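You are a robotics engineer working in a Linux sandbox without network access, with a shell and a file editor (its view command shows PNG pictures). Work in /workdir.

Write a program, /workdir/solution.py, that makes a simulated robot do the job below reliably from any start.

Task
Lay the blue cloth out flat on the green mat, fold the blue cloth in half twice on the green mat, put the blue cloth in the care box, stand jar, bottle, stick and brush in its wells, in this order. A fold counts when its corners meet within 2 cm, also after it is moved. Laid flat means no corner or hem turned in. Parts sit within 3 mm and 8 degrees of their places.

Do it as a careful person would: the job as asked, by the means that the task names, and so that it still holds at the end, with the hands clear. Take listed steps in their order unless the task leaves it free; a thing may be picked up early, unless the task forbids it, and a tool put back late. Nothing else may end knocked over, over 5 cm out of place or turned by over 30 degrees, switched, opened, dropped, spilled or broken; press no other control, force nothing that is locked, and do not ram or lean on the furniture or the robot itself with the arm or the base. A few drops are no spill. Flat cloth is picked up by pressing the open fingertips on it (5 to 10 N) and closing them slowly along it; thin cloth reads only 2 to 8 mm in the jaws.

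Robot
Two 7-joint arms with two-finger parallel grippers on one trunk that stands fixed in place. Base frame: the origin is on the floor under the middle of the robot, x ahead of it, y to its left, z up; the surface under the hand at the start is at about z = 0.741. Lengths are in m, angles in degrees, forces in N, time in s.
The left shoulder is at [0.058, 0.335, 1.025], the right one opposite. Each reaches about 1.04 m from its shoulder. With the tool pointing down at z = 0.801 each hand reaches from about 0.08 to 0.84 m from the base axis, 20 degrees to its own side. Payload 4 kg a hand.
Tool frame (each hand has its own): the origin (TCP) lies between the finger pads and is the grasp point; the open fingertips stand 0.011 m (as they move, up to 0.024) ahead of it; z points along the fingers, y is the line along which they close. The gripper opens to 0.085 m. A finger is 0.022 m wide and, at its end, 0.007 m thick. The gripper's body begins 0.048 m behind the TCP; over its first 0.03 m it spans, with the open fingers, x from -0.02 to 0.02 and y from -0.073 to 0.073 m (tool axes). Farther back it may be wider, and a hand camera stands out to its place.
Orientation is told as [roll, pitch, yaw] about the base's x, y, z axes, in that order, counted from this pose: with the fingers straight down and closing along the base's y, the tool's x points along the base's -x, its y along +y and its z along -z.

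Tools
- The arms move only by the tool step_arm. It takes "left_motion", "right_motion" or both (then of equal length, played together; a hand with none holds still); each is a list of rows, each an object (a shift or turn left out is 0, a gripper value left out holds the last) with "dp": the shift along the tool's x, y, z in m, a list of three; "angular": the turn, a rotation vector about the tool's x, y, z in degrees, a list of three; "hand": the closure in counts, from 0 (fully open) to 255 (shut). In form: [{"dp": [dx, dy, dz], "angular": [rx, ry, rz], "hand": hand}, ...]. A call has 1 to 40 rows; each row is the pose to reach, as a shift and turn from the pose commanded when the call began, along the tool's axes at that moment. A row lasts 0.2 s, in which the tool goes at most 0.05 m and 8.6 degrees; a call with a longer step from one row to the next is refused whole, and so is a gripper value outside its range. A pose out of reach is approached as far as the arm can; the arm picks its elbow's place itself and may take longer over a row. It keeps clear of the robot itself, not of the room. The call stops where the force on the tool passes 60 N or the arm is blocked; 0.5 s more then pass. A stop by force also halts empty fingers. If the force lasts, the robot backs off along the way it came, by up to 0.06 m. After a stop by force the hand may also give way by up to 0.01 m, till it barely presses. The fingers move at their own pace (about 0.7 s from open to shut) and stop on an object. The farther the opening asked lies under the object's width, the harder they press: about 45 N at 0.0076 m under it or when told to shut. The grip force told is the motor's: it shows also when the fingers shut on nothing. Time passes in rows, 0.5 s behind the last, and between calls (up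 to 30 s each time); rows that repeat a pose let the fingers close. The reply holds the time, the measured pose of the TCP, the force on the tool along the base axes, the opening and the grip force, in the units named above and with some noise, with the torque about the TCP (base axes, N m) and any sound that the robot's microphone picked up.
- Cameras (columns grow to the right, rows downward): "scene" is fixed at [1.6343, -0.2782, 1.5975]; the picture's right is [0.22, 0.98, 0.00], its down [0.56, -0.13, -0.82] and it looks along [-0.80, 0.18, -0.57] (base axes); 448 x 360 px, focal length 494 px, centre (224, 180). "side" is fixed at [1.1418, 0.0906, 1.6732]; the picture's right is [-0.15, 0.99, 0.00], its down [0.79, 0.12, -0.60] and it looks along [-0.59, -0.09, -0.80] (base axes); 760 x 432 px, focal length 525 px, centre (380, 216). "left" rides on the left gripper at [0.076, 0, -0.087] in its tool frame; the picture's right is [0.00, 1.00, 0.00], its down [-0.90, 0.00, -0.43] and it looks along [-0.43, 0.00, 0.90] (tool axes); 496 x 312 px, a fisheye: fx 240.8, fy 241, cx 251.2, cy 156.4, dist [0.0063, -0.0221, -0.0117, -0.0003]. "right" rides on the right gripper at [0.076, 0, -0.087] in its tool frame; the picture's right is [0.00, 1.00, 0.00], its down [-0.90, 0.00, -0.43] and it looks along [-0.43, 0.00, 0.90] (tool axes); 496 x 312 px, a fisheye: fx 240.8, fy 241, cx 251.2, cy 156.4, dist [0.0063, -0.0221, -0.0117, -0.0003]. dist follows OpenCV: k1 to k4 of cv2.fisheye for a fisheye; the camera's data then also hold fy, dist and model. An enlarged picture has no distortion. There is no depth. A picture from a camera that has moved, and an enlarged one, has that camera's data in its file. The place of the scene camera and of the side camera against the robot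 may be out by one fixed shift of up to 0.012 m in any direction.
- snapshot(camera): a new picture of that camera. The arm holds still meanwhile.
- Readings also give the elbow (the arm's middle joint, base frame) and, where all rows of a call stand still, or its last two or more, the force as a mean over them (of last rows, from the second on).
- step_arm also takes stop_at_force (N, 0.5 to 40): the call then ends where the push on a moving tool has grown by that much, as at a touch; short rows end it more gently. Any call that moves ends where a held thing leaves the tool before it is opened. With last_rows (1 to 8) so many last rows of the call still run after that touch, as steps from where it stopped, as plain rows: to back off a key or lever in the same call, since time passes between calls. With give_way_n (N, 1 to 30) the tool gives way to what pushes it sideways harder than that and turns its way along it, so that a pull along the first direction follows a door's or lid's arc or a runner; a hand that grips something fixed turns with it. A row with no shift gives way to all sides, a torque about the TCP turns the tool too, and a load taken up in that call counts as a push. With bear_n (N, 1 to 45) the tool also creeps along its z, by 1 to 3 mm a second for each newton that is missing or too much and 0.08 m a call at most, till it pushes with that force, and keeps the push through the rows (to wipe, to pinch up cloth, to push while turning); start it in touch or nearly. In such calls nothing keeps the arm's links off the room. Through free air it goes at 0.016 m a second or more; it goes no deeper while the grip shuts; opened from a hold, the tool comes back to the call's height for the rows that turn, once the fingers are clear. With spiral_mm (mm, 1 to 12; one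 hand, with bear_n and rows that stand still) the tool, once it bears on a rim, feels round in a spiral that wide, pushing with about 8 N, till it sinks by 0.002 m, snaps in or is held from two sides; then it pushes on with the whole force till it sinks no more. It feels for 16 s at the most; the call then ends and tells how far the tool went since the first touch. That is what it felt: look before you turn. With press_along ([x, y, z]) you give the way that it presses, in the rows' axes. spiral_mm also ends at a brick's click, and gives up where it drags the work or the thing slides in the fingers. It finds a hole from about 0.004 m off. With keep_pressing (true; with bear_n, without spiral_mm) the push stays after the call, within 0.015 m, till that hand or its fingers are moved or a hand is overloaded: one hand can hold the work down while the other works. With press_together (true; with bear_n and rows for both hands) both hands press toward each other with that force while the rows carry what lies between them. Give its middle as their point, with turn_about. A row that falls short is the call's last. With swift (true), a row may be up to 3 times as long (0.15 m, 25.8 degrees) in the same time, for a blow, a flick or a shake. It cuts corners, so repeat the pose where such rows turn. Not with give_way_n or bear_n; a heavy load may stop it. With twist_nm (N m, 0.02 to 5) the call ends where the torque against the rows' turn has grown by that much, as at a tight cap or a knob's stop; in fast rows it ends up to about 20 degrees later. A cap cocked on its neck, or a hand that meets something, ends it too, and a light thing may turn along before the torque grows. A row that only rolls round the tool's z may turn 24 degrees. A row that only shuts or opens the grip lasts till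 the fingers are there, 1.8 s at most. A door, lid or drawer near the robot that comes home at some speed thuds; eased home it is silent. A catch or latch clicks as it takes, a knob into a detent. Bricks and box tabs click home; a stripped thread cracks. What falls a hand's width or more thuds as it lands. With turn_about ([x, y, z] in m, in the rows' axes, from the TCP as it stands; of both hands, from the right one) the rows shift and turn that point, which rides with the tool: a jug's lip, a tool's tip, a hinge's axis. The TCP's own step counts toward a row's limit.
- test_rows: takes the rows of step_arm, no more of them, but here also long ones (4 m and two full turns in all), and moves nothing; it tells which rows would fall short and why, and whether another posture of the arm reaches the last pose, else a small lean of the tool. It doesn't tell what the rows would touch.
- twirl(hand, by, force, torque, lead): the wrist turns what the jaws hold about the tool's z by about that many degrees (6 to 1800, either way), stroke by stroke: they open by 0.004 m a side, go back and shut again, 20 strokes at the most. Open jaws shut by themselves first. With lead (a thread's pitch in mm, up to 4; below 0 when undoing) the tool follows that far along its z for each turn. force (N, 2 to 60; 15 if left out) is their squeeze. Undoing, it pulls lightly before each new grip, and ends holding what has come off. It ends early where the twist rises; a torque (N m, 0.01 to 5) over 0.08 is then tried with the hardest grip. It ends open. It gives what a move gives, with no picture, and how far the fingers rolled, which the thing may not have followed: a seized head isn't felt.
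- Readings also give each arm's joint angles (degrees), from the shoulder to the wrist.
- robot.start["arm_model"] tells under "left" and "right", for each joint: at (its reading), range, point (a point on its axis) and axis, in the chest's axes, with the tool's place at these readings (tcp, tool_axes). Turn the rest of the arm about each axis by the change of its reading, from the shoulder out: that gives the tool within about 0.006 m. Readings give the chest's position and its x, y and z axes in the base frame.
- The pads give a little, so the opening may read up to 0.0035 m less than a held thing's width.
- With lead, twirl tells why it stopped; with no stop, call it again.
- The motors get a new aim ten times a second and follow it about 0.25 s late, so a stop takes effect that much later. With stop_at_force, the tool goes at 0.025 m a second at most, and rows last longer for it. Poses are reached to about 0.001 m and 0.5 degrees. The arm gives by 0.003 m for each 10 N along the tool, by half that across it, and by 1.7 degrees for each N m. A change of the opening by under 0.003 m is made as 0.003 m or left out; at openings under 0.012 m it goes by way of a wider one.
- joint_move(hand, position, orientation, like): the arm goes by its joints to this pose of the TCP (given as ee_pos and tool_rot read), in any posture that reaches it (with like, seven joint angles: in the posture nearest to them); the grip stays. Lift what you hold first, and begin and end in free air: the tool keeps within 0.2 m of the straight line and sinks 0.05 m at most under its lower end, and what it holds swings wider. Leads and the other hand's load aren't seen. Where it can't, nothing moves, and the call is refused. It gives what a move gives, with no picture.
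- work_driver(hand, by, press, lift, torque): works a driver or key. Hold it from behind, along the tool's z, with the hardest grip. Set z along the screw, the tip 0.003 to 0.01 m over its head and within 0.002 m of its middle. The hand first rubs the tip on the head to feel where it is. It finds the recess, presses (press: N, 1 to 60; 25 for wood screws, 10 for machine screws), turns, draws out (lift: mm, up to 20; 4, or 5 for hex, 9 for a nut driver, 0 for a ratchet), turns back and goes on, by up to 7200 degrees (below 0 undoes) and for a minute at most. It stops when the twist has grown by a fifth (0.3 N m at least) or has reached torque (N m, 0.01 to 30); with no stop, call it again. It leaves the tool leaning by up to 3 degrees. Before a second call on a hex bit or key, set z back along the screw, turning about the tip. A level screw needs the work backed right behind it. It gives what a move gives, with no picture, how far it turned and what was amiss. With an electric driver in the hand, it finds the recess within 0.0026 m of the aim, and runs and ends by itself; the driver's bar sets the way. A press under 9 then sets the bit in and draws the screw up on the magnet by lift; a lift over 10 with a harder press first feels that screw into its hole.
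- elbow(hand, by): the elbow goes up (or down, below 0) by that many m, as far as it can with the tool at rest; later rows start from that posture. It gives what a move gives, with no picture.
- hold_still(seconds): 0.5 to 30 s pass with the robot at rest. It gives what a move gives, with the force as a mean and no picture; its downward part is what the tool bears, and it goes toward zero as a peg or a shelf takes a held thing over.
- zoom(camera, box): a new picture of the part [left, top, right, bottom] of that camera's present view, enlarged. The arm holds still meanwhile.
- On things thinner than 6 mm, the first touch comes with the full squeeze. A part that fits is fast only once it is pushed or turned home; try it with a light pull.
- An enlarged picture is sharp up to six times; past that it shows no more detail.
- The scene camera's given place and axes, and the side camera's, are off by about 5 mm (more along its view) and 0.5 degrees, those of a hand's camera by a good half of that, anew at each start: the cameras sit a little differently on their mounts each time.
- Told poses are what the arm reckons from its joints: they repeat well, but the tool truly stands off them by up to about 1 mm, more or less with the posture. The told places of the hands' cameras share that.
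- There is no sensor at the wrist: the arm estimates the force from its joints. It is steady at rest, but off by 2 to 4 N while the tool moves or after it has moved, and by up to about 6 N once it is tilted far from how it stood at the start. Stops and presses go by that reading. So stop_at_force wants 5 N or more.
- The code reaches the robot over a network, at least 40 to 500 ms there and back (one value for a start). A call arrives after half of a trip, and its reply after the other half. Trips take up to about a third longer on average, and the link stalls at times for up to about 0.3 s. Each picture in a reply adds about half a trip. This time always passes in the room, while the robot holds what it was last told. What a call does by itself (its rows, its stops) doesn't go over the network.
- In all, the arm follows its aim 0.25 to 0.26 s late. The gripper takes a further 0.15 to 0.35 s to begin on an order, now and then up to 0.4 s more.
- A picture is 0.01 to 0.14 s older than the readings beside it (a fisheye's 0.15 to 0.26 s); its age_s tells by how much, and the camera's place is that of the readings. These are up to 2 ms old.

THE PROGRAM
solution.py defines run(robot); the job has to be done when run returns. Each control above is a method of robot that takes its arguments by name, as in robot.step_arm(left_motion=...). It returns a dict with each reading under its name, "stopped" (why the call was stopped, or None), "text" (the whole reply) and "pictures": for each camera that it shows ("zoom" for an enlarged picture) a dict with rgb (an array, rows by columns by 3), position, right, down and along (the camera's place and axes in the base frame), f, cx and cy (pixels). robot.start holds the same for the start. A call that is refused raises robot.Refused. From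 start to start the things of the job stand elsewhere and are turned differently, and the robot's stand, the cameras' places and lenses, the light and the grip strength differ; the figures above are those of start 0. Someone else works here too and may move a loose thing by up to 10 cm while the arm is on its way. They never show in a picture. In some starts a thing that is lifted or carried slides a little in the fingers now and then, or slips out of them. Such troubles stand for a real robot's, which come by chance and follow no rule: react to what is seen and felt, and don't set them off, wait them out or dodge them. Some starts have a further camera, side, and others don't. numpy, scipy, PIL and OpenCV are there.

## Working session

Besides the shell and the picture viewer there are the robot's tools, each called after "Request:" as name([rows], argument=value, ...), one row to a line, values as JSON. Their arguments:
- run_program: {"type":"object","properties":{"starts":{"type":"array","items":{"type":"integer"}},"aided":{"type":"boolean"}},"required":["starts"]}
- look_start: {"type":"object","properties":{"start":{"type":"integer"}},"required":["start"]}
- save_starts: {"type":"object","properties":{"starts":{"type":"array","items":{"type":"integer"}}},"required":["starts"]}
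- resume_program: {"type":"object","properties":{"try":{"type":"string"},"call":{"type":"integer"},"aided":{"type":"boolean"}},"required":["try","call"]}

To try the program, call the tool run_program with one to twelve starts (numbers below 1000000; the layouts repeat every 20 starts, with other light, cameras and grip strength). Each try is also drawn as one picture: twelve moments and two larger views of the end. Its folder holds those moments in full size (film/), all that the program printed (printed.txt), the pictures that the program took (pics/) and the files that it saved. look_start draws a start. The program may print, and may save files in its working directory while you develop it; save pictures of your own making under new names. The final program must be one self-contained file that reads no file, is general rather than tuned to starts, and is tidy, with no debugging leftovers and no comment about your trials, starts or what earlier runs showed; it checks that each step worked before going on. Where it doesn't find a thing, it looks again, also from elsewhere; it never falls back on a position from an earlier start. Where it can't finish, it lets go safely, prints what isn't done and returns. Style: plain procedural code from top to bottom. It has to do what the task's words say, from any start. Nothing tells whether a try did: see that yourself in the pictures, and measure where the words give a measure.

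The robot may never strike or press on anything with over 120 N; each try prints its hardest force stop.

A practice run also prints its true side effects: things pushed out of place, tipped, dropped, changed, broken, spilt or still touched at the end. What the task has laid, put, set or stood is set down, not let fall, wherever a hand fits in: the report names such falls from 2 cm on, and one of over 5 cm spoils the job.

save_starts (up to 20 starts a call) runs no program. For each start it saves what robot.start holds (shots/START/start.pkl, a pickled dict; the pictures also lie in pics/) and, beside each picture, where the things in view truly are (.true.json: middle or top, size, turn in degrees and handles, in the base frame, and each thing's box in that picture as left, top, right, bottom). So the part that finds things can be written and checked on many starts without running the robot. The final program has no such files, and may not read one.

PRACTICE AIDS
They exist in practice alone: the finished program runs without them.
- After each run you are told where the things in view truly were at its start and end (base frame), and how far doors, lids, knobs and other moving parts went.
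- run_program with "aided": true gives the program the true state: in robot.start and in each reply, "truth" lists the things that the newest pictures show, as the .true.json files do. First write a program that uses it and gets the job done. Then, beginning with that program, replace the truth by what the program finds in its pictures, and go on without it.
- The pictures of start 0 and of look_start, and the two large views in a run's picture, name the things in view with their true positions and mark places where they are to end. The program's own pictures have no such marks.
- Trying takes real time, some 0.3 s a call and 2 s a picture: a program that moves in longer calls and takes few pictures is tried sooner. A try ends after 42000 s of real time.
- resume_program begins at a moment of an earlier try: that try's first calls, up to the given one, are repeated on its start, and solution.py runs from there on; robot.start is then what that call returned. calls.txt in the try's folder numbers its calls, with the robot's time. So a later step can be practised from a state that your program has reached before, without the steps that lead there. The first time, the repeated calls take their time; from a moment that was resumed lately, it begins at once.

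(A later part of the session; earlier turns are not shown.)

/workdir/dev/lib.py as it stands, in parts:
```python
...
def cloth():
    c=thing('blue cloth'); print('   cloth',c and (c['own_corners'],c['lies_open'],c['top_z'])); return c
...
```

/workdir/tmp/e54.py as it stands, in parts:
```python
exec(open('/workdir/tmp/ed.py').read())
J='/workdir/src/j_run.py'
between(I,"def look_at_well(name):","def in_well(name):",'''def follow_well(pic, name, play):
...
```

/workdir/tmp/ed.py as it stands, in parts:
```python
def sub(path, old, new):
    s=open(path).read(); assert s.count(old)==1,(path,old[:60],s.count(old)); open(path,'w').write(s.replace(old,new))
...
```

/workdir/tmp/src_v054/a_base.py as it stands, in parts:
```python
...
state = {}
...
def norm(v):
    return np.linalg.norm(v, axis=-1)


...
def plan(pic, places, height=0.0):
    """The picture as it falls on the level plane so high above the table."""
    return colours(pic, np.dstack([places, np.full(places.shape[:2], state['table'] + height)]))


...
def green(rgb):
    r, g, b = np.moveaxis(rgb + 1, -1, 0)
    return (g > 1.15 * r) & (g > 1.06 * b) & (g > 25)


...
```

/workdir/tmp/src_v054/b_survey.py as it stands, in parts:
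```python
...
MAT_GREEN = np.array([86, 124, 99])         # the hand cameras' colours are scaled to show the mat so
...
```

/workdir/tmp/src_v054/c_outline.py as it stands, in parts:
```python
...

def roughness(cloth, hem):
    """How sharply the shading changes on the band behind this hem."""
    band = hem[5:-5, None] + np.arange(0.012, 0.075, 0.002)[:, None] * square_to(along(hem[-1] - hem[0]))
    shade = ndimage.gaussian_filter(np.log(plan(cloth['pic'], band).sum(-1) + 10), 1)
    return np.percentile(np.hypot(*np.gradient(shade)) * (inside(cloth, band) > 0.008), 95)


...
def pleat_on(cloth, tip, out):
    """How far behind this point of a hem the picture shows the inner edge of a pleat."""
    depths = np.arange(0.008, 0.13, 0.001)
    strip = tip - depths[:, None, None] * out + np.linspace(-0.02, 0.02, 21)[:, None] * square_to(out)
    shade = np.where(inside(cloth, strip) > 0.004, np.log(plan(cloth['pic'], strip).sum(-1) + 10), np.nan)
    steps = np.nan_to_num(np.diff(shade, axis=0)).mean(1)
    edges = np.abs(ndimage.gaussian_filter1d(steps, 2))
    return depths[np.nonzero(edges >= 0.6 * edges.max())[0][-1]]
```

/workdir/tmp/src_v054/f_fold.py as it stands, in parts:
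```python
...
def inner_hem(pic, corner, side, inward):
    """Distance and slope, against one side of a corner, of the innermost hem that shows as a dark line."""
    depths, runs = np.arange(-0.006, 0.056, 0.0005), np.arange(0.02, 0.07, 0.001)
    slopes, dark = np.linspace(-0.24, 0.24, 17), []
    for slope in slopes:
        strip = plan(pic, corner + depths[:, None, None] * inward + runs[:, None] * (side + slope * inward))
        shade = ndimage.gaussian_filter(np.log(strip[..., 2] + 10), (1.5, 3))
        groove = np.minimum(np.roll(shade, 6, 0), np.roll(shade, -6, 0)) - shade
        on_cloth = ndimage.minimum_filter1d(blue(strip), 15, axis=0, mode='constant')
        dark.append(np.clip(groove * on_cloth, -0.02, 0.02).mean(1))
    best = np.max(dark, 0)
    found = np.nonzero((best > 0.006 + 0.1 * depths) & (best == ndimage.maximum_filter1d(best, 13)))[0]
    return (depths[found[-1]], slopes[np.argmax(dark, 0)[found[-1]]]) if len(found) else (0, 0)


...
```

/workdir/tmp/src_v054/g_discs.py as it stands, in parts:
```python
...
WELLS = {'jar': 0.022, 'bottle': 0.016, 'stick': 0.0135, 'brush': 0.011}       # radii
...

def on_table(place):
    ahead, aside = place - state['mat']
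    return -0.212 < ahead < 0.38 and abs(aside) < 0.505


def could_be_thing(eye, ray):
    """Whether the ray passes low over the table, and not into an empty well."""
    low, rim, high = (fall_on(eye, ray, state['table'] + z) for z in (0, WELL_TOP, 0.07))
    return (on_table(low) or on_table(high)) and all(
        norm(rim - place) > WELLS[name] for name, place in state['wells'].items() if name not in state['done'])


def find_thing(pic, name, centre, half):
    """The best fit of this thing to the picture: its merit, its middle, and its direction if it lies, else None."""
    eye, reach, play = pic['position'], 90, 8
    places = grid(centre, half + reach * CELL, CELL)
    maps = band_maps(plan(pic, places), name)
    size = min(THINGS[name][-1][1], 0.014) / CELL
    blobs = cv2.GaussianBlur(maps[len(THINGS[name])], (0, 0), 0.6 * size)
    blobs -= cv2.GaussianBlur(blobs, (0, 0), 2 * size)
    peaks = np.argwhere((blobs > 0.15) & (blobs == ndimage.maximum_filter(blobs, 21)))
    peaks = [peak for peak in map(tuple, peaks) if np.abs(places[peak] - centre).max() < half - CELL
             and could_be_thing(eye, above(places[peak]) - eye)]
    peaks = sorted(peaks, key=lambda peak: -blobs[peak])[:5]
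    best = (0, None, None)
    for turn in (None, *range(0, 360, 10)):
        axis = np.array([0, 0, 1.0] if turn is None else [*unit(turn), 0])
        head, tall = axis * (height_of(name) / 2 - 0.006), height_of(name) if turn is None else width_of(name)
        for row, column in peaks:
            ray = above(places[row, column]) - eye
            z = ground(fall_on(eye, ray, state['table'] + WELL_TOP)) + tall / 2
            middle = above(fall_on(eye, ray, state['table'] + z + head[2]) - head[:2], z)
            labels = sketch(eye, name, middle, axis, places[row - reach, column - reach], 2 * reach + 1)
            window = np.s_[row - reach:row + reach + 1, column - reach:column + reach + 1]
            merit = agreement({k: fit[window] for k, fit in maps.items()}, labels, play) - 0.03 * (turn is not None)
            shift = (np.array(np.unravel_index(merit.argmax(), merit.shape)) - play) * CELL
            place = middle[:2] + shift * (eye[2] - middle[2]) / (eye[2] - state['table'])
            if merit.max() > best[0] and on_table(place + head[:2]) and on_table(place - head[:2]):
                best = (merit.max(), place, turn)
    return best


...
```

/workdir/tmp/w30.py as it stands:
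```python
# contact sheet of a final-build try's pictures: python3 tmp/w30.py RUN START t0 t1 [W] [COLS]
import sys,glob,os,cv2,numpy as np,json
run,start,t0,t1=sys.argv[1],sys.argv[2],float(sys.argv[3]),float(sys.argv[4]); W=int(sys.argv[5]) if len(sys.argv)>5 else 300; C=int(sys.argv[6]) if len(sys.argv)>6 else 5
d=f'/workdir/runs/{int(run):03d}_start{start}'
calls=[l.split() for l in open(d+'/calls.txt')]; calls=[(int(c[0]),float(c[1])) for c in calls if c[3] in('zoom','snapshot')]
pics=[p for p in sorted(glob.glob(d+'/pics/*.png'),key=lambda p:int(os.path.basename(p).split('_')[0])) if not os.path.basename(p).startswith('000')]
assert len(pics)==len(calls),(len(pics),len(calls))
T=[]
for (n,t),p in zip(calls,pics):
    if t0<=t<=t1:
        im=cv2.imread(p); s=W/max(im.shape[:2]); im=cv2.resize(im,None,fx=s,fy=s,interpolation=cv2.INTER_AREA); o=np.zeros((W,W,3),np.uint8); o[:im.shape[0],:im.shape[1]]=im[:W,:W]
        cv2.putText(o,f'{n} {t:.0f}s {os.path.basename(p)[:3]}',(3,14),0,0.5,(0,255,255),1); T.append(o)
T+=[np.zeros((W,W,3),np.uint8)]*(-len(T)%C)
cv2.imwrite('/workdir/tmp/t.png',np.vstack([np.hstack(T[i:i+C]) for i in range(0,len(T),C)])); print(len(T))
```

```bash
cd /workdir && cat dev/srcmod.py && cat > tmp/e55.py <<'EOF'
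exec(open('/workdir/tmp/ed.py').read()); J='/workdir/src/j_run.py'
sub(F,"np.log(strip[..., 2] + 10)","np.log(strip[..., 1] + 10)")
sub(C,"np.log(plan(cloth['pic'], band).sum(-1) + 10)","shading(cloth['pic'], band)")
sub(C,"np.log(plan(cloth['pic'], strip).sum(-1) + 10)","shading(cloth['pic'], strip)")
sub(C,"def roughness(cloth, hem):",'''def shading(pic, places):
    """Logarithm of the cloth's brightness, without the blue that may be overexposed."""
    return np.log(plan(pic, places)[..., :2].sum(-1) + 6)


def roughness(cloth, hem):''')
EOF
python3 tmp/e55.py; python3 tmp/w30.py 54 226 330 420 330 4; grep -c . runs/054_start226/calls.txt; ls runs/054_start226/pics | grep png | sed -n 20,60p | tr '\n' ' '
```

```text
# exec all src files into the caller's namespace
import glob,sys
sys.path.insert(0,'/workdir/dev')
def peek(*a): pass
for _f in sorted(glob.glob('/workdir/src/*.py')): exec(compile(open(_f).read(),_f,'exec'))
import off,pickle
def start(k): return pickle.load(open(f'/workdir/shots/{k%20}/start.pkl','rb'))
def shot_truth(k):
    import json
    return {t['name']:t for t in json.load(open(f'/workdir/shots/{k%20}/pics/000_scene.true.json'))['things']}
def fixed(p):
    state.update(p['state'])
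    if 'balance' in p['state'] and 'mount' in p: p=dict(p,rgb=(p['rgb']*p['state']['balance'][p['cam']]).astype(np.float32))
    return without_fingers(corrected(p,p['mount']),p['tcp'],p['width']) if 'mount' in p else p
12
310
083_zoom.png 091_zoom.png 106_zoom.png 115_zoom.png 122_zoom.png 135_zoom.png 143_right.png 149_zoom.png 151_zoom.png 153_zoom.png 156_zoom.png 166_zoom.png 168_zoom.png 170_zoom.png 185_zoom.png 187_zoom.png 189_zoom.png 191_zoom.png 194_zoom.png 196_zoom.png 205_zoom.png 212_zoom.png 214_zoom.png 229_zoom.png 231_zoom.png 233_zoom.png 235_zoom.png 238_zoom.png 241_zoom.png 243_zoom.png 245_zoom.png 252_zoom.png 260_zoom.png 267_zoom.png 275_zoom.png 282_zoom.png 290_zoom.png 297_zoom.png 305_zoom.png 312_zoom.png 320_zoom.png 
```

```bash
cd /workdir && cat > tmp/w35.py <<'EOF'
import cv2,numpy as np
d='/workdir/runs/054_start226/pics/'
ims=[cv2.resize(cv2.imread(d+f'{n}_zoom.png'),(330,330),interpolation=cv2.INTER_AREA) for n in (229,231,233,235,238,241,243,245,252,260,267,275)]
cv2.imwrite('/workdir/tmp/t.png',np.vstack([np.hstack(ims[i:i+4]) for i in (0,4,8)]))
EOF
python3 tmp/w35.py; cat runs/054_start226/pics/245_zoom.json; grep -n "" runs/054_start226/calls.txt | sed -n 195,225p | cut -c1-140
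```

```text
{"position": [0.4253, 0.2103, 0.9525], "right": [-0.0014, -1.0, 0.0025], "down": [-0.9031, 0.0024, 0.4296], "along": [-0.4296, -0.0017, -0.9031], "f": 259.0, "cx": 248.3, "cy": 248.9, "age_s": 0.17}195:195 423.6 s zoom
196:196 426.6 s step_arm
197:197 427.0 s zoom
198:198 430.1 s elbow
199:199 433.1 s step_arm
200:200 433.5 s zoom
201:201 436.5 s step_arm
202:202 436.8 s zoom
203:203 440.3 s step_arm
204:204 440.6 s zoom
205:205 445.5 s step_arm
206:206 445.8 s zoom
207:207 448.1 s step_arm
208:208 451.1 s step_arm
209:209 452.9 s step_arm
210:210 454.6 s step_arm
211:211 456.2 s step_arm
212:212 457.9 s step_arm
213:213 458.3 s zoom
214:214 460.4 s step_arm
215:215 463.4 s step_arm
216:216 465.2 s step_arm
217:217 466.9 s step_arm
218:218 468.6 s step_arm
219:219 470.2 s step_arm
220:220 470.6 s zoom
221:221 472.7 s step_arm
222:222 475.7 s step_arm
223:223 477.7 s step_arm
224:224 479.4 s step_arm
225:225 481.0 s step_arm
```

View /workdir/tmp/t.png

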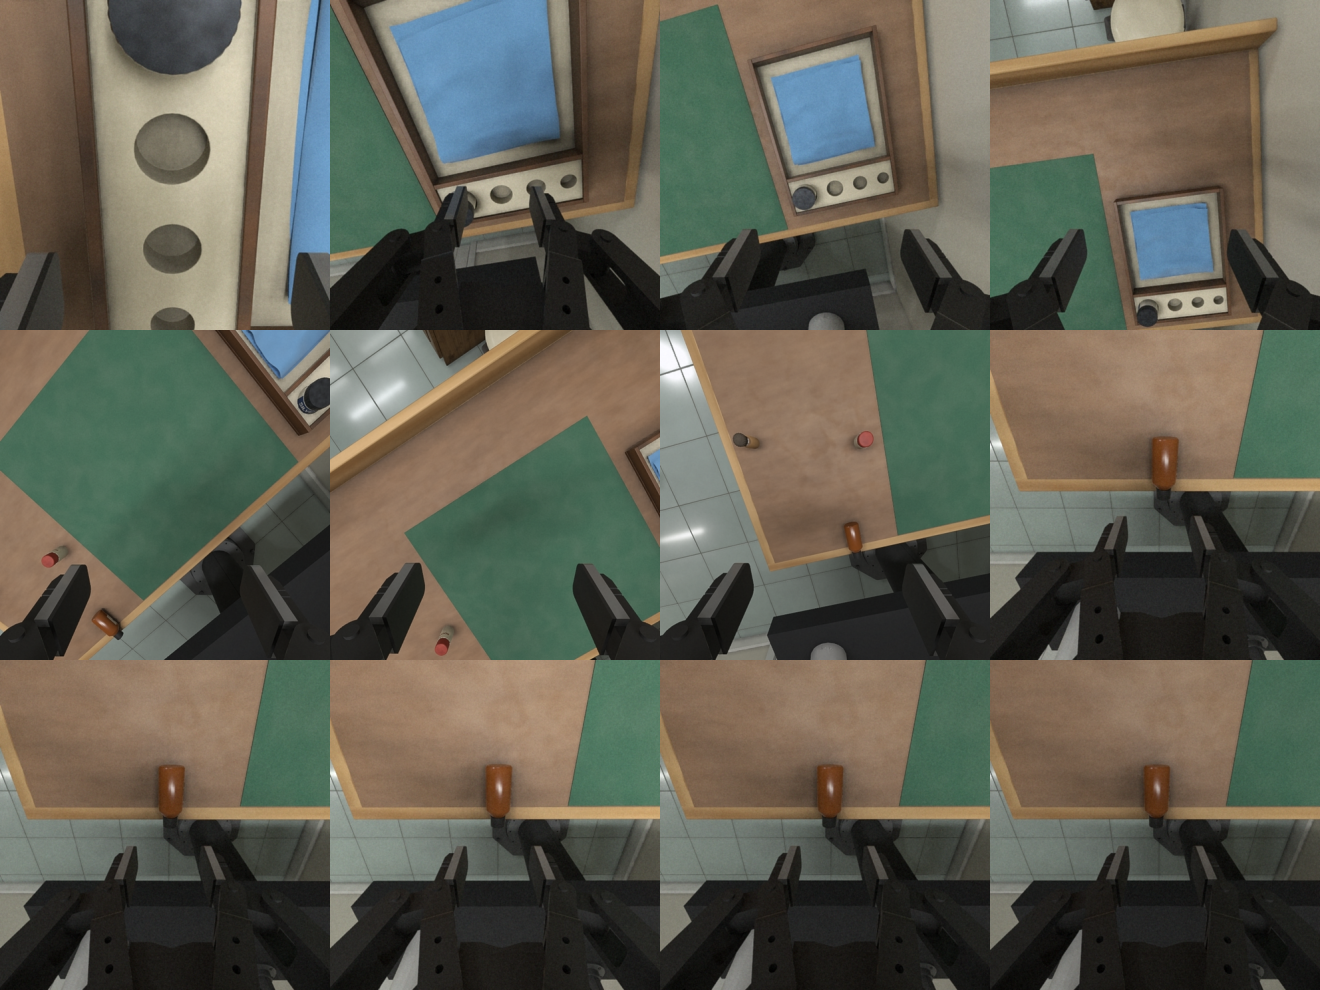

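```bash
cd /workdir && cat > tmp/w36.py <<'EOF'
import sys,json; exec(open('/workdir/dev/srcmod.py').read())
import inspect
mat=np.array([0.56,-0.1]); box=mat+[0.005,-0.345]
state.update(table=0.7405,mat=mat,done=['jar'],things={},wells={n:box+[-0.14,y] for n,y in zip(WELLS,(.07,.0116,-.0382,-.0828))})
def load(n):
    p=f'/workdir/runs/054_start226/pics/{n}_zoom.png'; j=json.load(open(p[:-4]+'.json')); j={k:np.array(v) if isinstance(v,list) else v for k,v in j.items()}
    rgb=cv2.imread(p)[...,::-1].astype(np.float32); j['rgb']=np.ascontiguousarray(rgb*MAT_GREEN/np.median(rgb[green(rgb)],0)).astype(np.float32); return j
src=open('/workdir/src/g_discs.py').read()
for name,rep in (('old',None),('mid',"on_table(place)")):
    exec(src if rep is None else src.replace("on_table(place + head[:2]) and on_table(place - head[:2])",rep).replace("(on_table(low) or on_table(high))","(on_table(low+[.04,0]) or on_table(high))"))
    for n,c,h in ((238,mat+[-0.06,0],.25),(243,mat+[-0.06,.33],.25),(245,[.365,.2],.16),(252,[.365,.2],.16),(260,[.365,.2],.16),(290,[.365,.2],.16)):
        pic=load(n); print(name,n,[(t,round(float(m),2),None if p is None else np.round(p,3).tolist(),turn) for t in ('bottle','stick','brush') for m,p,turn in [find_thing(pic,t,np.array(c),h)]])
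EOF
python3 tmp/w36.py
```

```text
old 238 [('bottle', 0.0, None, None), ('stick', 0.0, None, None), ('brush', 0.24, [0.541, 0.114], None)]
old 243 [('bottle', 0.1, [0.349, 0.318], None), ('stick', 0.62, [0.55, 0.146], None), ('brush', 0.75, [0.597, 0.34], None)]
old 245 [('bottle', 0.45, [0.349, 0.202], None), ('stick', 0.0, None, None), ('brush', 0.25, [0.349, 0.145], None)]
old 252 [('bottle', 0.43, [0.349, 0.2], None), ('stick', 0.0, None, None), ('brush', 0.12, [0.348, 0.189], None)]
old 260 [('bottle', 0.15, [0.348, 0.184], None), ('stick', 0.0, None, None), ('brush', 0.0, None, None)]
old 290 [('bottle', 0.09, [0.353, 0.088], None), ('stick', 0.0, None, None), ('brush', 0.18, [0.348, 0.184], None)]
mid 238 [('bottle', 0.09, [0.348, 0.021], 210), ('stick', 0.0, None, None), ('brush', 0.24, [0.541, 0.114], None)]
mid 243 [('bottle', 0.44, [0.365, 0.199], 180), ('stick', 0.62, [0.55, 0.146], None), ('brush', 0.75, [0.597, 0.34], None)]
mid 245 [('bottle', 0.45, [0.349, 0.202], None), ('stick', 0.0, None, None), ('brush', 0.25, [0.349, 0.145], None)]
mid 252 [('bottle', 0.48, [0.364, 0.2], 180), ('stick', 0.0, None, None), ('brush', 0.18, [0.357, 0.193], 180)]
mid 260 [('bottle', 0.5, [0.364, 0.2], 180), ('stick', 0.0, None, None), ('brush', 0.2, [0.355, 0.189], 190)]
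mid 290 [('bottle', 0.53, [0.365, 0.2], 180), ('stick', 0.0, None, None), ('brush', 0.21, [0.356, 0.19], 190)]
```

```bash
cd /workdir && ls runs/054_start234 runs/049_start* | head -30; for d in runs/048_start* runs/049_start*; do echo "== $d"; grep -E ' (hem|cloth|haul|FOLDS|REDO)' $d/notes.txt | awk '{ if($2=="hem"){printf "\n  H%s%s ", ($(NF-3)>0?"far":"near"), ($(NF-1)=="True"?"N":"r")} else if($2=="cloth"){ s=$0; sub(/.*cloth \(/,"",s); split(s,a,","); g=$0; sub(/.*gaps /,"",g); gsub(/ /,"",g); printf "%s%s ", a[1], g} else printf "%s ", $2 }'; echo; done | cut -c1-170 | head -170
```

```text
runs/049_start140:
calls.txt
film
film.png
log.pkl
notes.txt
pics
printed.txt
solution.py
steps.txt

runs/049_start141:
calls.txt
film
film.png
log.pkl
notes.txt
pics
printed.txt
solution.py
steps.txt

runs/049_start142:
calls.txt
film
film.png
log.pkl
notes.txt
pics
printed.txt
== runs/048_start120
0.27[44,2,61,1]slack250 haul 0.27[43,4,47,6]slack214 haul 0.82[4,4,2,43]slack95 
  HfarN 0.72[9,2,12,4]slack94 0.78[4,7,3,13]slack73 0.87[3,8,2,13]slack45 0.96[5,6,4,13]slack14 
  HnearN 0.74[6,7,24,5]slack94 0.82[6,10,25,5]slack64 0.92[6,8,19,6]slack27 0.95[7,2,14,5]slack21 0.96[6,3,11,6]slack16 0.5[4,7,1,1]slack170 FOLDS 0.27[4,6,3,2]slack154 F
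== runs/048_start121
0.26[4,21,2,40]slack251 haul 0.79[5,6,1,3]slack98 
  HfarN 0.74[9,1,3,2]slack95 0.83[4,11,2,3]slack67 0.93[9,2,4,5]slack34 0.98[3,7,2,5]slack16 0.5[3,1,1,6]slack166 FOLDS 0.27[2,5,2,5]slack154 FOLDS 0.26[1,5,2,4]slack152 
== runs/048_start122
0.28[5,58,72,40]slack306 haul 0.79[4,5,1,5]slack94 
  HfarN 0.73[8,2,4,3]slack100 0.8[9,2,5,7]slack78 0.9[5,2,5,8]slack43 
  HnearN 0.74[4,5,6,6]slack93 0.8[5,6,7,2]slack72 0.88[4,6,5,2]slack46 1.0[4,5,4,3]slack11 0.51[4,11,4,2]slack180 FOLDS 0.27[3,4,2,5]slack151 FOLDS 0.27[4,4,4,2]slack155 
== runs/048_start123
0.28[11,85,62,33]slack302 haul 0.79[6,6,2,4]slack95 
  HfarN 0.74[2,9,1,4]slack97 0.83[5,11,1,5]slack70 0.92[1,13,2,4]slack37 0.97[4,6,2,4]slack15 0.5[5,3,2,1]slack166 FOLDS 0.27[2,3,3,4]slack151 FOLDS 0.25[3,2,3,1]slack152
== runs/048_start124
0.27[7,23,2,53]slack208 haul 0.79[4,6,4,3]slack87 
  HfarN 0.74[14,1,5,2]slack92 0.84[5,12,2,3]slack58 0.94[3,5,4,4]slack21 0.97[6,4,2,5]slack15 0.49[8,3,1,2]slack167 FOLDS 0.26[2,3,4,3]slack151 FOLDS 0.27[3,2,3,2]slack15
== runs/048_start127
0.24[8,5,7,37]slack217 haul 0.67[7,18,17,34]slack212 0.76[1,10,1,24]slack155 
  HfarN 0.76[11,0,3,7]slack77 0.85[8,3,2,10]slack50 0.95[8,3,3,7]slack14 0.49[7,1,2,8]slack173 FOLDS 0.26[5,8,5,2]slack171 FOLDS REDO 0.22[3,22,11,11]slack201 haul 0.24[4
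  HfarN 0.41[1,31,22,58]slack156 
  HfarN 0.42[26,26,18,9]slack186 
  HfarN 0.46[4,45,6,17]slack180 
  HnearN 0.63[3,4,19,2]slack144 0.7[2,4,28,14]slack113 0.74[3,12,18,10]slack87 0.82[3,12,23,11]slack71 0.91[5,6,30,4]slack28 0.93[4,7,21,5]slack22 0.93[5,6,26,5]slack27 
  HfarN 
== runs/048_start130
0.28[7,68,20,34]slack298 haul 0.78[4,5,3,2]slack85 
  HfarN 0.74[9,1,2,1]slack85 0.85[11,1,2,3]slack54 
  HnearN 0.73[6,2,0,4]slack103 0.83[6,6,14,4]slack58 0.93[7,6,7,5]slack21 0.96[7,4,7,5]slack16 0.53[3,0,2,7]slack166 FOLDS 0.27[1,2,10,4]slack162 FOLDS 0.25[3,3,10,8]slac
== runs/048_start131
0.25[8,13,4,34]slack260 haul 0.78[4,7,1,8]slack121 
  HfarN 0.72[1,1,3,5]slack87 0.85[2,2,3,2]slack51 0.94[3,6,2,3]slack22 0.94[1,2,2,3]slack19 
  HnearN 0.75[6,8,9,9]slack101 0.81[8,7,2,5]slack83 0.89[6,7,7,1]slack64 0.96[8,6,1,5]slack20 0.99[7,4,1,5]slack10 0.51[8,1,2,5]slack169 FOLDS 0.27[5,2,3,4]slack155 FOLDS
== runs/048_start132
0.27[7,32,2,36]slack207 haul 0.63[5,22,11,32]slack174 0.7[2,7,2,16]slack122 
  HfarN 0.74[4,2,2,1]slack87 0.86[6,6,1,3]slack55 0.96[6,10,2,4]slack30 0.98[2,2,3,5]slack6 0.49[5,4,1,3]slack165 FOLDS 0.27[2,2,2,4]slack151 FOLDS 0.27[4,4,6,2]slack154 
== runs/048_start134
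0.24[3,28,7,35]slack220 haul 0.7[5,8,2,2]slack115 
  HfarN 0.72[10,2,5,2]slack90 0.78[2,13,2,4]slack67 0.87[13,2,4,1]slack41 0.94[3,8,2,5]slack11 0.51[5,1,1,5]slack163 FOLDS 0.27[3,5,2,6]slack152 FOLDS 0.27[4,4,2,4]slack1
== runs/048_start135
0.27[41,5,30,4]slack254 haul 0.76[5,8,2,18]slack155 
  HfarN 0.73[5,2,2,4]slack100 0.8[10,2,4,4]slack68 0.9[11,2,4,3]slack38 0.97[2,7,3,4]slack16 0.98[4,7,3,4]slack15 0.51[4,2,2,5]slack163 FOLDS 0.27[9,7,5,2]slack167 FOLDS 
  HfarN 0.48[14,5,1,18]slack211 
  HfarN 0.46[15,12,2,22]slack207 
  HnearN 0.59[6,2,10,15]slack172 0.63[8,11,6,15]slack173 0.64[7,23,1,12]slack176 0.64[7,30,3,12]slack178 
  HfarN 0.65[8,8,3,21]slack120 0.72[8,7,4,23]slack93 0.8[3,6,5,23]slack67 0.87[1,11,5,24]slack66 0.9[0,13,4,24]slack49 0.91[2,9,4,24]slack44 
  HnearN 
== runs/048_start138
0.27[15,25,9,32]slack223 haul 0.34[40,35,15,22]slack306 haul 0.81[4,6,3,22]slack133 
  HfarN 0.72[2,10,1,8]slack96 0.77[10,1,8,1]slack74 0.84[1,14,2,8]slack73 0.92[14,4,9,5]slack59 0.94[12,3,8,9]slack37 0.95[8,3,9,4]slack24 0.96[8,3,10,3]slack25 
  HnearN 0.73[8,7,3,10]slack96 0.76[7,11,8,8]slack96 0.8[6,7,9,7]slack69 0.92[6,6,8,7]slack35 0.93[6,5,5,6]slack28 0.96[6,5,7,5]slack21 1.0[6,2,7,6]slack9 0.5[5,9,1,6]sla
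== runs/049_start140
0.27[44,2,60,2]slack243 haul 0.27[43,2,53,2]slack234 haul 0.83[2,5,2,13]slack108 
  HfarN 0.74[10,2,4,2]slack84 0.83[5,10,2,5]slack52 0.95[5,6,3,5]slack22 0.98[8,2,5,4]slack14 0.5[4,3,1,1]slack164 FOLDS 0.48[1,2,9,10]slack160 FOLDS 0.48[1,2,9,9]slack16
  HfarN 0.75[9,8,2,5]slack98 0.83[9,5,3,6]slack66 0.93[8,6,4,6]slack36 0.98[5,6,4,6]slack12 0.49[4,2,2,5]slack165 FOLDS 0.25[3,2,8,2]slack168 FOLDS 
== runs/049_start141
0.26[3,20,1,42]slack262 haul 0.78[5,6,2,4]slack95 
  HfarN 0.74[4,10,1,2]slack97 0.82[3,9,1,3]slack69 0.9[2,8,1,4]slack44 0.98[3,4,1,3]slack11 0.49[5,3,1,1]slack164 FOLDS 0.48[2,2,12,8]slack160 FOLDS 0.48[2,2,11,9]slack16
  HfarN 0.74[11,2,4,6]slack87 0.85[8,10,2,3]slack55 0.95[9,9,3,5]slack23 0.96[5,7,2,4]slack11 0.49[4,1,3,6]slack166 FOLDS 0.26[3,4,3,4]slack154 FOLDS 
== runs/049_start142
0.28[4,56,80,42]slack306 haul 0.79[3,5,3,0]slack89 
  HfarN 0.73[11,2,4,3]slack91 0.81[12,2,4,4]slack68 0.89[10,2,5,2]slack40 0.98[6,3,5,3]slack10 0.51[3,1,2,5]slack168 FOLDS 0.48[2,2,9,12]slack161 FOLDS 0.48[2,2,8,12]slac
  HfarN 0.78[17,23,3,5]slack88 0.85[17,22,3,5]slack66 0.95[20,24,4,7]slack26 0.96[8,8,3,7]slack26 
  HnearN 0.74[7,5,6,5]slack100 0.8[8,6,7,5]slack79 0.87[8,6,9,5]slack56 0.97[8,8,3,7]slack18 0.97[8,7,3,6]slack17 0.52[6,3,3,3]slack164 FOLDS 0.27[2,3,3,3]slack154 FOLDS 
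== runs/049_start143
0.28[10,80,47,32]slack302 haul 0.78[5,5,1,6]slack93 
  HfarN 0.73[3,7,2,3]slack93 0.77[6,8,3,4]slack76 0.88[9,9,2,4]slack47 0.97[6,6,2,4]slack13 0.5[3,2,2,7]slack164 FOLDS 0.49[2,3,12,10]slack161 FOLDS 0.49[2,2,12,10]slack1
  HfarN 0.75[8,8,3,6]slack91 0.83[11,8,2,6]slack67 0.92[8,11,4,6]slack41 0.99[7,5,3,7]slack13 0.51[6,3,1,3]slack164 FOLDS 0.27[2,3,3,11]slack160 FOLDS 
== runs/049_start144
0.27[6,19,2,57]slack211 haul 0.81[5,6,5,12]slack103 
  HfarN 0.73[6,3,3,6]slack99 0.82[6,3,4,6]slack72 0.86[5,2,4,2]slack34 0.96[6,1,2,2]slack14 0.5[4,4,2,2]slack165 FOLDS 0.48[3,1,10,9]slack163 FOLDS 0.48[3,1,10,9]slack163
  HfarN 0.75[9,3,4,7]slack100 0.85[4,4,5,7]slack63 0.96[8,3,6,11]slack25 0.98[5,4,5,5]slack13 0.49[4,2,2,6]slack163 FOLDS 0.26[3,2,3,4]slack154 FOLDS 
== runs/049_start145
0.28[3,40,142,35]slack302 haul 0.8[5,8,4,9]slack87 
  HfarN 0.72[6,8,0,2]slack95 0.78[6,8,3,1]slack77 0.87[7,7,2,1]slack46 0.98[4,8,2,1]slack10 0.52[3,1,2,4]slack165 FOLDS 0.49[1,10,11,2]slack164 FOLDS 0.49[3,10,10,0]slack
  HfarN 0.74[8,14,2,2]slack85 0.83[8,26,3,2]slack68 0.94[9,23,3,3]slack26 0.97[8,13,2,3]slack23 0.98[5,9,3,3]slack15 0.51[5,2,1,3]slack165 FOLDS 0.27[1,4,2,5]slack151 FOL
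== runs/049_start146
0.27[37,7,55,8]slack278 haul 0.73[6,8,11,15]slack126 
  HfarN 0.72[7,4,3,2]slack95 0.79[8,4,4,5]slack78 0.89[10,2,4,5]slack47 0.98[6,1,4,3]slack12 0.5[5,3,2,2]slack163 FOLDS 0.48[2,10,12,2]slack161 FOLDS 0.48[2,9,12,1]slack1
  HfarN 0.77[5,2,5,9]slack88 0.9[6,3,6,7]slack47 0.97[11,3,5,6]slack18 0.97[10,2,7,5]slack17 0.49[6,5,2,2]slack161 FOLDS 0.27[3,3,3,4]slack155 FOLDS 
== runs/049_start147
0.24[9,9,6,36]slack217 haul 0.72[5,12,9,28]slack190 0.82[1,6,4,16]slack117 
  HfarN 0.75[7,1,3,11]slack96 0.83[6,2,3,11]slack71 0.93[3,1,4,11]slack40 0.98[4,1,4,6]slack13 0.49[4,4,2,2]slack162 FOLDS 0.48[2,2,9,12]slack163 FOLDS 0.48[1,1,9,12]slac
  HfarN 0.74[13,1,3,5]slack95 0.86[8,2,4,4]slack47 0.98[7,4,4,4]slack10 0.5[6,3,2,0]slack164 FOLDS 0.27[3,4,2,5]slack154 FOLDS 
== runs/049_start148
0.29[10,28,12,33]slack244 haul 0.79[4,7,6,6]slack87 
  HfarN 0.76[7,13,1,5]slack88 0.82[12,3,5,10]slack63 0.91[12,3,5,6]slack38 0.95[10,4,5,5]slack15 0.53[4,2,2,6]slack166 FOLDS 0.53[5,1,2,6]slack167 
  HfarN 0.75[5,9,3,6]slack95 0.84[8,13,4,5]slack72 0.93[7,11,5,5]slack40 0.97[4,8,4,6]slack15 0.53[5,2,1,0]slack166 FOLDS 0.27[2,4,3,5]slack154 FOLDS 
== runs/049_start149
0.24[27,19,16,22]slack199 haul 0.79[4,6,1,15]slack157 
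  HfarN 0.72[4,7,0,1]slack95 0.76[8,3,2,2]slack75 0.84[2,9,2,1]slack48 0.94[7,3,1,2]slack15 0.51[3,3,1,5]slack165 FOLDS 0.48[2,2,9,12]slack163 FOLDS 0.48[2,2,10,11]slack1
  HfarN 0.72[6,2,2,8]slack80 0.83[14,12,3,3]slack49 0.92[8,3,5,10]slack36 
  HnearN 0.75[7,7,10,6]slack92 0.81[7,13,10,6]slack76 0.89[7,9,5,6]slack47 0.97[8,6,5,7]slack14 0.51[8,1,2,5]slack167 FOLDS 0.27[3,5,3,5]slack155 FOLDS 
== runs/049_start150
0.28[6,67,24,34]slack298 haul 0.79[4,5,2,2]slack80 
  HfarN 0.74[9,2,1,1]slack88 0.87[10,2,1,7]slack62 
  HnearN 0.72[4,5,7,11]slack98 0.79[5,6,7,8]slack78 0.86[5,3,3,5]slack53 0.94[5,4,7,6]slack27 0.96[5,1,5,5]slack13 0.5[6,4,1,3]slack167 FOLDS 0.48[1,1,9,12]slack164 FOLDS
  HfarN 0.74[9,25,3,5]slack97 0.82[12,22,3,5]slack64 0.93[10,14,4,7]slack33 
  HnearN 0.73[3,12,6,7]slack90 0.79[5,12,7,5]slack76 0.89[5,11,9,3]slack47 0.98[5,13,4,5]slack17 0.99[6,13,3,3]slack15 0.52[4,4,1,4]slack165 FOLDS 0.27[2,3,3,8]slack160 F
== runs/049_start151
0.25[8,14,3,34]slack271 haul 0.8[4,7,2,13]slack122 
  HfarN 0.76[10,2,3,5]slack83 0.82[13,1,2,6]slack63 0.91[12,2,3,4]slack43 0.95[13,3,4,10]slack25 0.97[8,4,2,3]slack10 0.51[5,2,1,8]slack164 FOLDS 0.47[3,1,10,13]slack168 
  HfarN 0.76[10,6,2,5]slack81 0.81[6,9,2,5]slack66 0.88[5,15,3,5]slack62 0.92[7,17,3,6]slack57 0.95[13,14,4,5]slack37 0.97[5,9,3,5]slack14 0.5[5,1,2,7]slack164 FOLDS 0.27
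```

```bash
cd /workdir && cat > tmp/w37.py <<'EOF'
import glob,re,ast,numpy as np
for d in sorted(glob.glob('/workdir/runs/04[89]_start*')):
    L=open(d+'/steps.txt').read().split('\n'); rows=[]
    def parse(l):
        m=re.match(r'(\d+) ([\d.]+) (\w+) (\S*) L(\[.*?\]) ([\d.-]+) R(\[.*?\]) ([\d.-]+) .* (\[\[.*\]\])$',l)
        return m and dict(t=float(m[2]),who=m[4],L=np.array(ast.literal_eval(m[5])),wl=float(m[6]),R=np.array(ast.literal_eval(m[7])),wr=float(m[8]),C=np.array(ast.literal_eval(m[9])))
    P=[p for p in map(parse,L) if p]
    for i,p in enumerate(P[:-3]):
        if p['who']=='lay/carry' and P[i+1]['who']=='shake_out/carry':
            s=f"{d[-3:]} {p['t']:.0f} {'far ' if p['L'][0]>0.5 else 'near'} w{p['wl']*1e4:.0f},{p['wr']*1e4:.0f}"
            sg=1 if p['L'][0]>0.5 else -1
            ks=[np.argmin(np.linalg.norm(p['C']-p[h],axis=1)) for h in 'LR']
            for q in (p,P[i+1]):
                s+=' |'+' '.join(f"{sg*(q['C'][k][0]-q[h][0])*1000:4.0f},{(q['C'][k][1]-q[h][1])*1000:3.0f},{(q['C'][k][2]-0.74)*1000:3.0f}" for k,h in zip(ks,'LR'))
            print(s)
EOF
python3 tmp/w37.py
```

```text
120 112 far  w20,25 |  -0, 10, 11   -3,-23, 14 |  41, 10,  2   46,-20,  2
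120 198 far  w17,20 | -16, 19, 30   -2,  2, 16 | -18, 15, 30  -30,  7,  2
121 82 far  w19,22 |   4,  9, 15   -3,-21, 13 |  41,  8,  2   43,-19,  6
122 89 far  w20,24 |   3,  9, 13   -2,-20, 12 |  42,  8,  2   44,-16,  2
122 147 near w20,20 |   4, 18, 12    9,-12, 12 |  45, 14,  2   42,-11,  2
123 88 far  w24,24 |  11,  7, 11    3,-18, 10 |  43,  8,  7   45,-15,  2
124 101 far  w21,21 |  23, -1, 18    1,-16, 19 |  44,  8,  4   40,-16, 10
127 110 far  w16,21 |  -5,  2,  6    6,-20, 22 |  44,  8,  2   18,-13, 27
127 460 far  w21,16 | -82,-33,  5  -25,-28,  4 | -48,-29,  6    0,-24,  2
127 502 far  w23,28 | -28, 20,  2  -29,-58, 59 | -35, -1,  3  -20,-29,  2
127 543 far  w23,21 | -32, -5, 29  -16,-20, 31 | -43, -9, 22  -22,-23,  3
127 688 far  w16,16 |  26, 11, 46    2, -7,  2 |  14, 14, 35   49, -7,  3
130 88 far  w20,20 |  18,  4, 15    0,-22, 12 |  42,  6,  2   45,-17,  2
130 139 far  w20,20 |  -5, 17, 10   -9, -8, 12 | -43, 14,  2  -43, -8,  5
131 88 far  w24,24 |  -0, 13,  7    1,-21,  7 |  34, 12,  2   41,-19,  2
131 170 near w15,20 |  17, 16, 27    0, -7,  3 |  13, 13, 30   42,  8,  9
132 117 far  w25,25 |   6, 12,  9   -1,-18,  8 |  40, 15,  5   43,-17,  2
134 79 far  w21,21 |   7,  6, 11    6,-19, 11 |  42,  8,  2   45,-17,  2
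135 77 far  w23,23 |   4,  7, 10    3,-19, 10 |  41,  7,  2   47,-15,  2
135 410 far  w21,21 |   2, 21, 11  -37,-39,  2 |  46, 22,  2    0,-39,  6
135 450 far  w44,16 |   1, 33,  9  -76, 28,  3 |  44, 32,  2  -43, 33,  2
135 492 near w23,16 |  22, 15, 18  -84, 32,  2 |  41, 14, 17  -47, 32,  2
135 570 far  w21,23 |  -4, 17, 10   -4,-13, 11 |  43, 18,  2   16,-10,  2
135 676 near w21,21 |  19, 13, 16   14,  9, 15 |  45, 12, 12   42, 13, 14
138 122 far  w20,20 |   3, 12,  9    2,-21, 10 |  41, 11,  2   46,-17,  2
138 259 near w20,20 |  30, 15, 45    2, -7, 13 |   9, 15, 38   39, -4,  2
140 106 far  w21,25 |  -2, 11, 10    6,-19, 10 |  37, 11,  2   44,-17,  5
140 290 far  w21,25 |  10, 10, 24   33,-16, 26 |  29, 12,  2   44,-14, 18
141 72 far  w21,21 |   8, 11, 12   -1,-21, 11 |  42, 10,  3   45,-18,  2
141 226 far  w21,23 |   2, 12, 28    6,-16, 22 |  27, 13,  2   30,-17,  2
142 67 far  w23,23 |   0, 11, 12   -0,-16, 13 |  43, 10,  2   45,-15,  2
142 222 far  w19,15 |  28,  7, 43  -28, -5,  2 |  28, 10, 13   12,-11,  2
142 304 near w23,19 |  -2, 18, 11   11,-11, 13 |  45, 16,  2   43, -5, 23
143 69 far  w25,25 |  12,  8, 11   -1,-20, 11 |  45,  8,  7   47,-17,  2
143 238 far  w25,25 |  26,  5, 40   10,-16, 22 |  28,  5,  2   43,-15,  2
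144 69 far  w24,24 |   1,  8,  9    1,-23, 10 |  40, 10,  5   44,-23,  2
144 235 far  w19,16 |   5, 12, 25   26,-13, 34 |  29, 14,  2   11,-14, 31
145 63 far  w19,19 |  -2, 10, 10    4,-18, 12 |  37, 12,  2   45,-15,  2
145 219 far  w19,24 |  17,  9, 30   -5,-12, 11 |  29, 11,  2   41,-13,  9
146 66 far  w20,20 |  36, -2, 29    4,-19,  9 |  43,  1, 16   45,-18,  2
146 226 far  w20,16 |  12, 13, 28   29,-17, 50 |  29, 13,  2   26,-19, 27
147 84 far  w22,19 |  -1, 10, 10   21,-20, 35 |  41, 11,  2   16,-17, 29
147 242 far  w19,19 |  11, 12, 28    5,-13, 23 |  28, 14,  2   28,-13,  2
148 71 far  w23,23 |   9, 10, 12   22,-19, 33 |  41,  8,  7    8,-17, 32
148 192 far  w23,23 |   0,  5, 10   12,-18, 22 |  42,  3,  2   27,-20, 15
149 70 far  w25,21 |   5, 10, 14   -4,-21, 14 |  42,  9,  2   43,-18,  2
149 233 far  w25,15 |   1,  8, 27   36,-17, 49 |  27,  9,  3   37,-23, 19
149 299 far  w15,25 | -24, 18, 38   -6,-12, 10 | -16, 17, 30  -43,-11,  3
150 69 far  w20,24 |   4,  6, 16    8,-20,  8 |  42,  7,  2   44,-18,  5
150 119 far  w20,20 |   1, 16,  8  -17,  3, 16 | -45, 15,  2  -40,  4,  4
150 306 far  w20,15 |  34,-14, 31   20,-16,  5 |  40, -6,  2   43,-19,  9
150 376 far  w20,20 |  -4, 18, 10   -7,-15,  8 | -45, 15,  2  -45,-13,  2
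151 70 far  w19,16 |   4,  9, 10   28,-14, 47 |  38,  6,  2   18,-15, 28
151 235 far  w19,16 |   2, 14, 24   28,-13, 44 |  28, 14,  2   24,-18, 27
```

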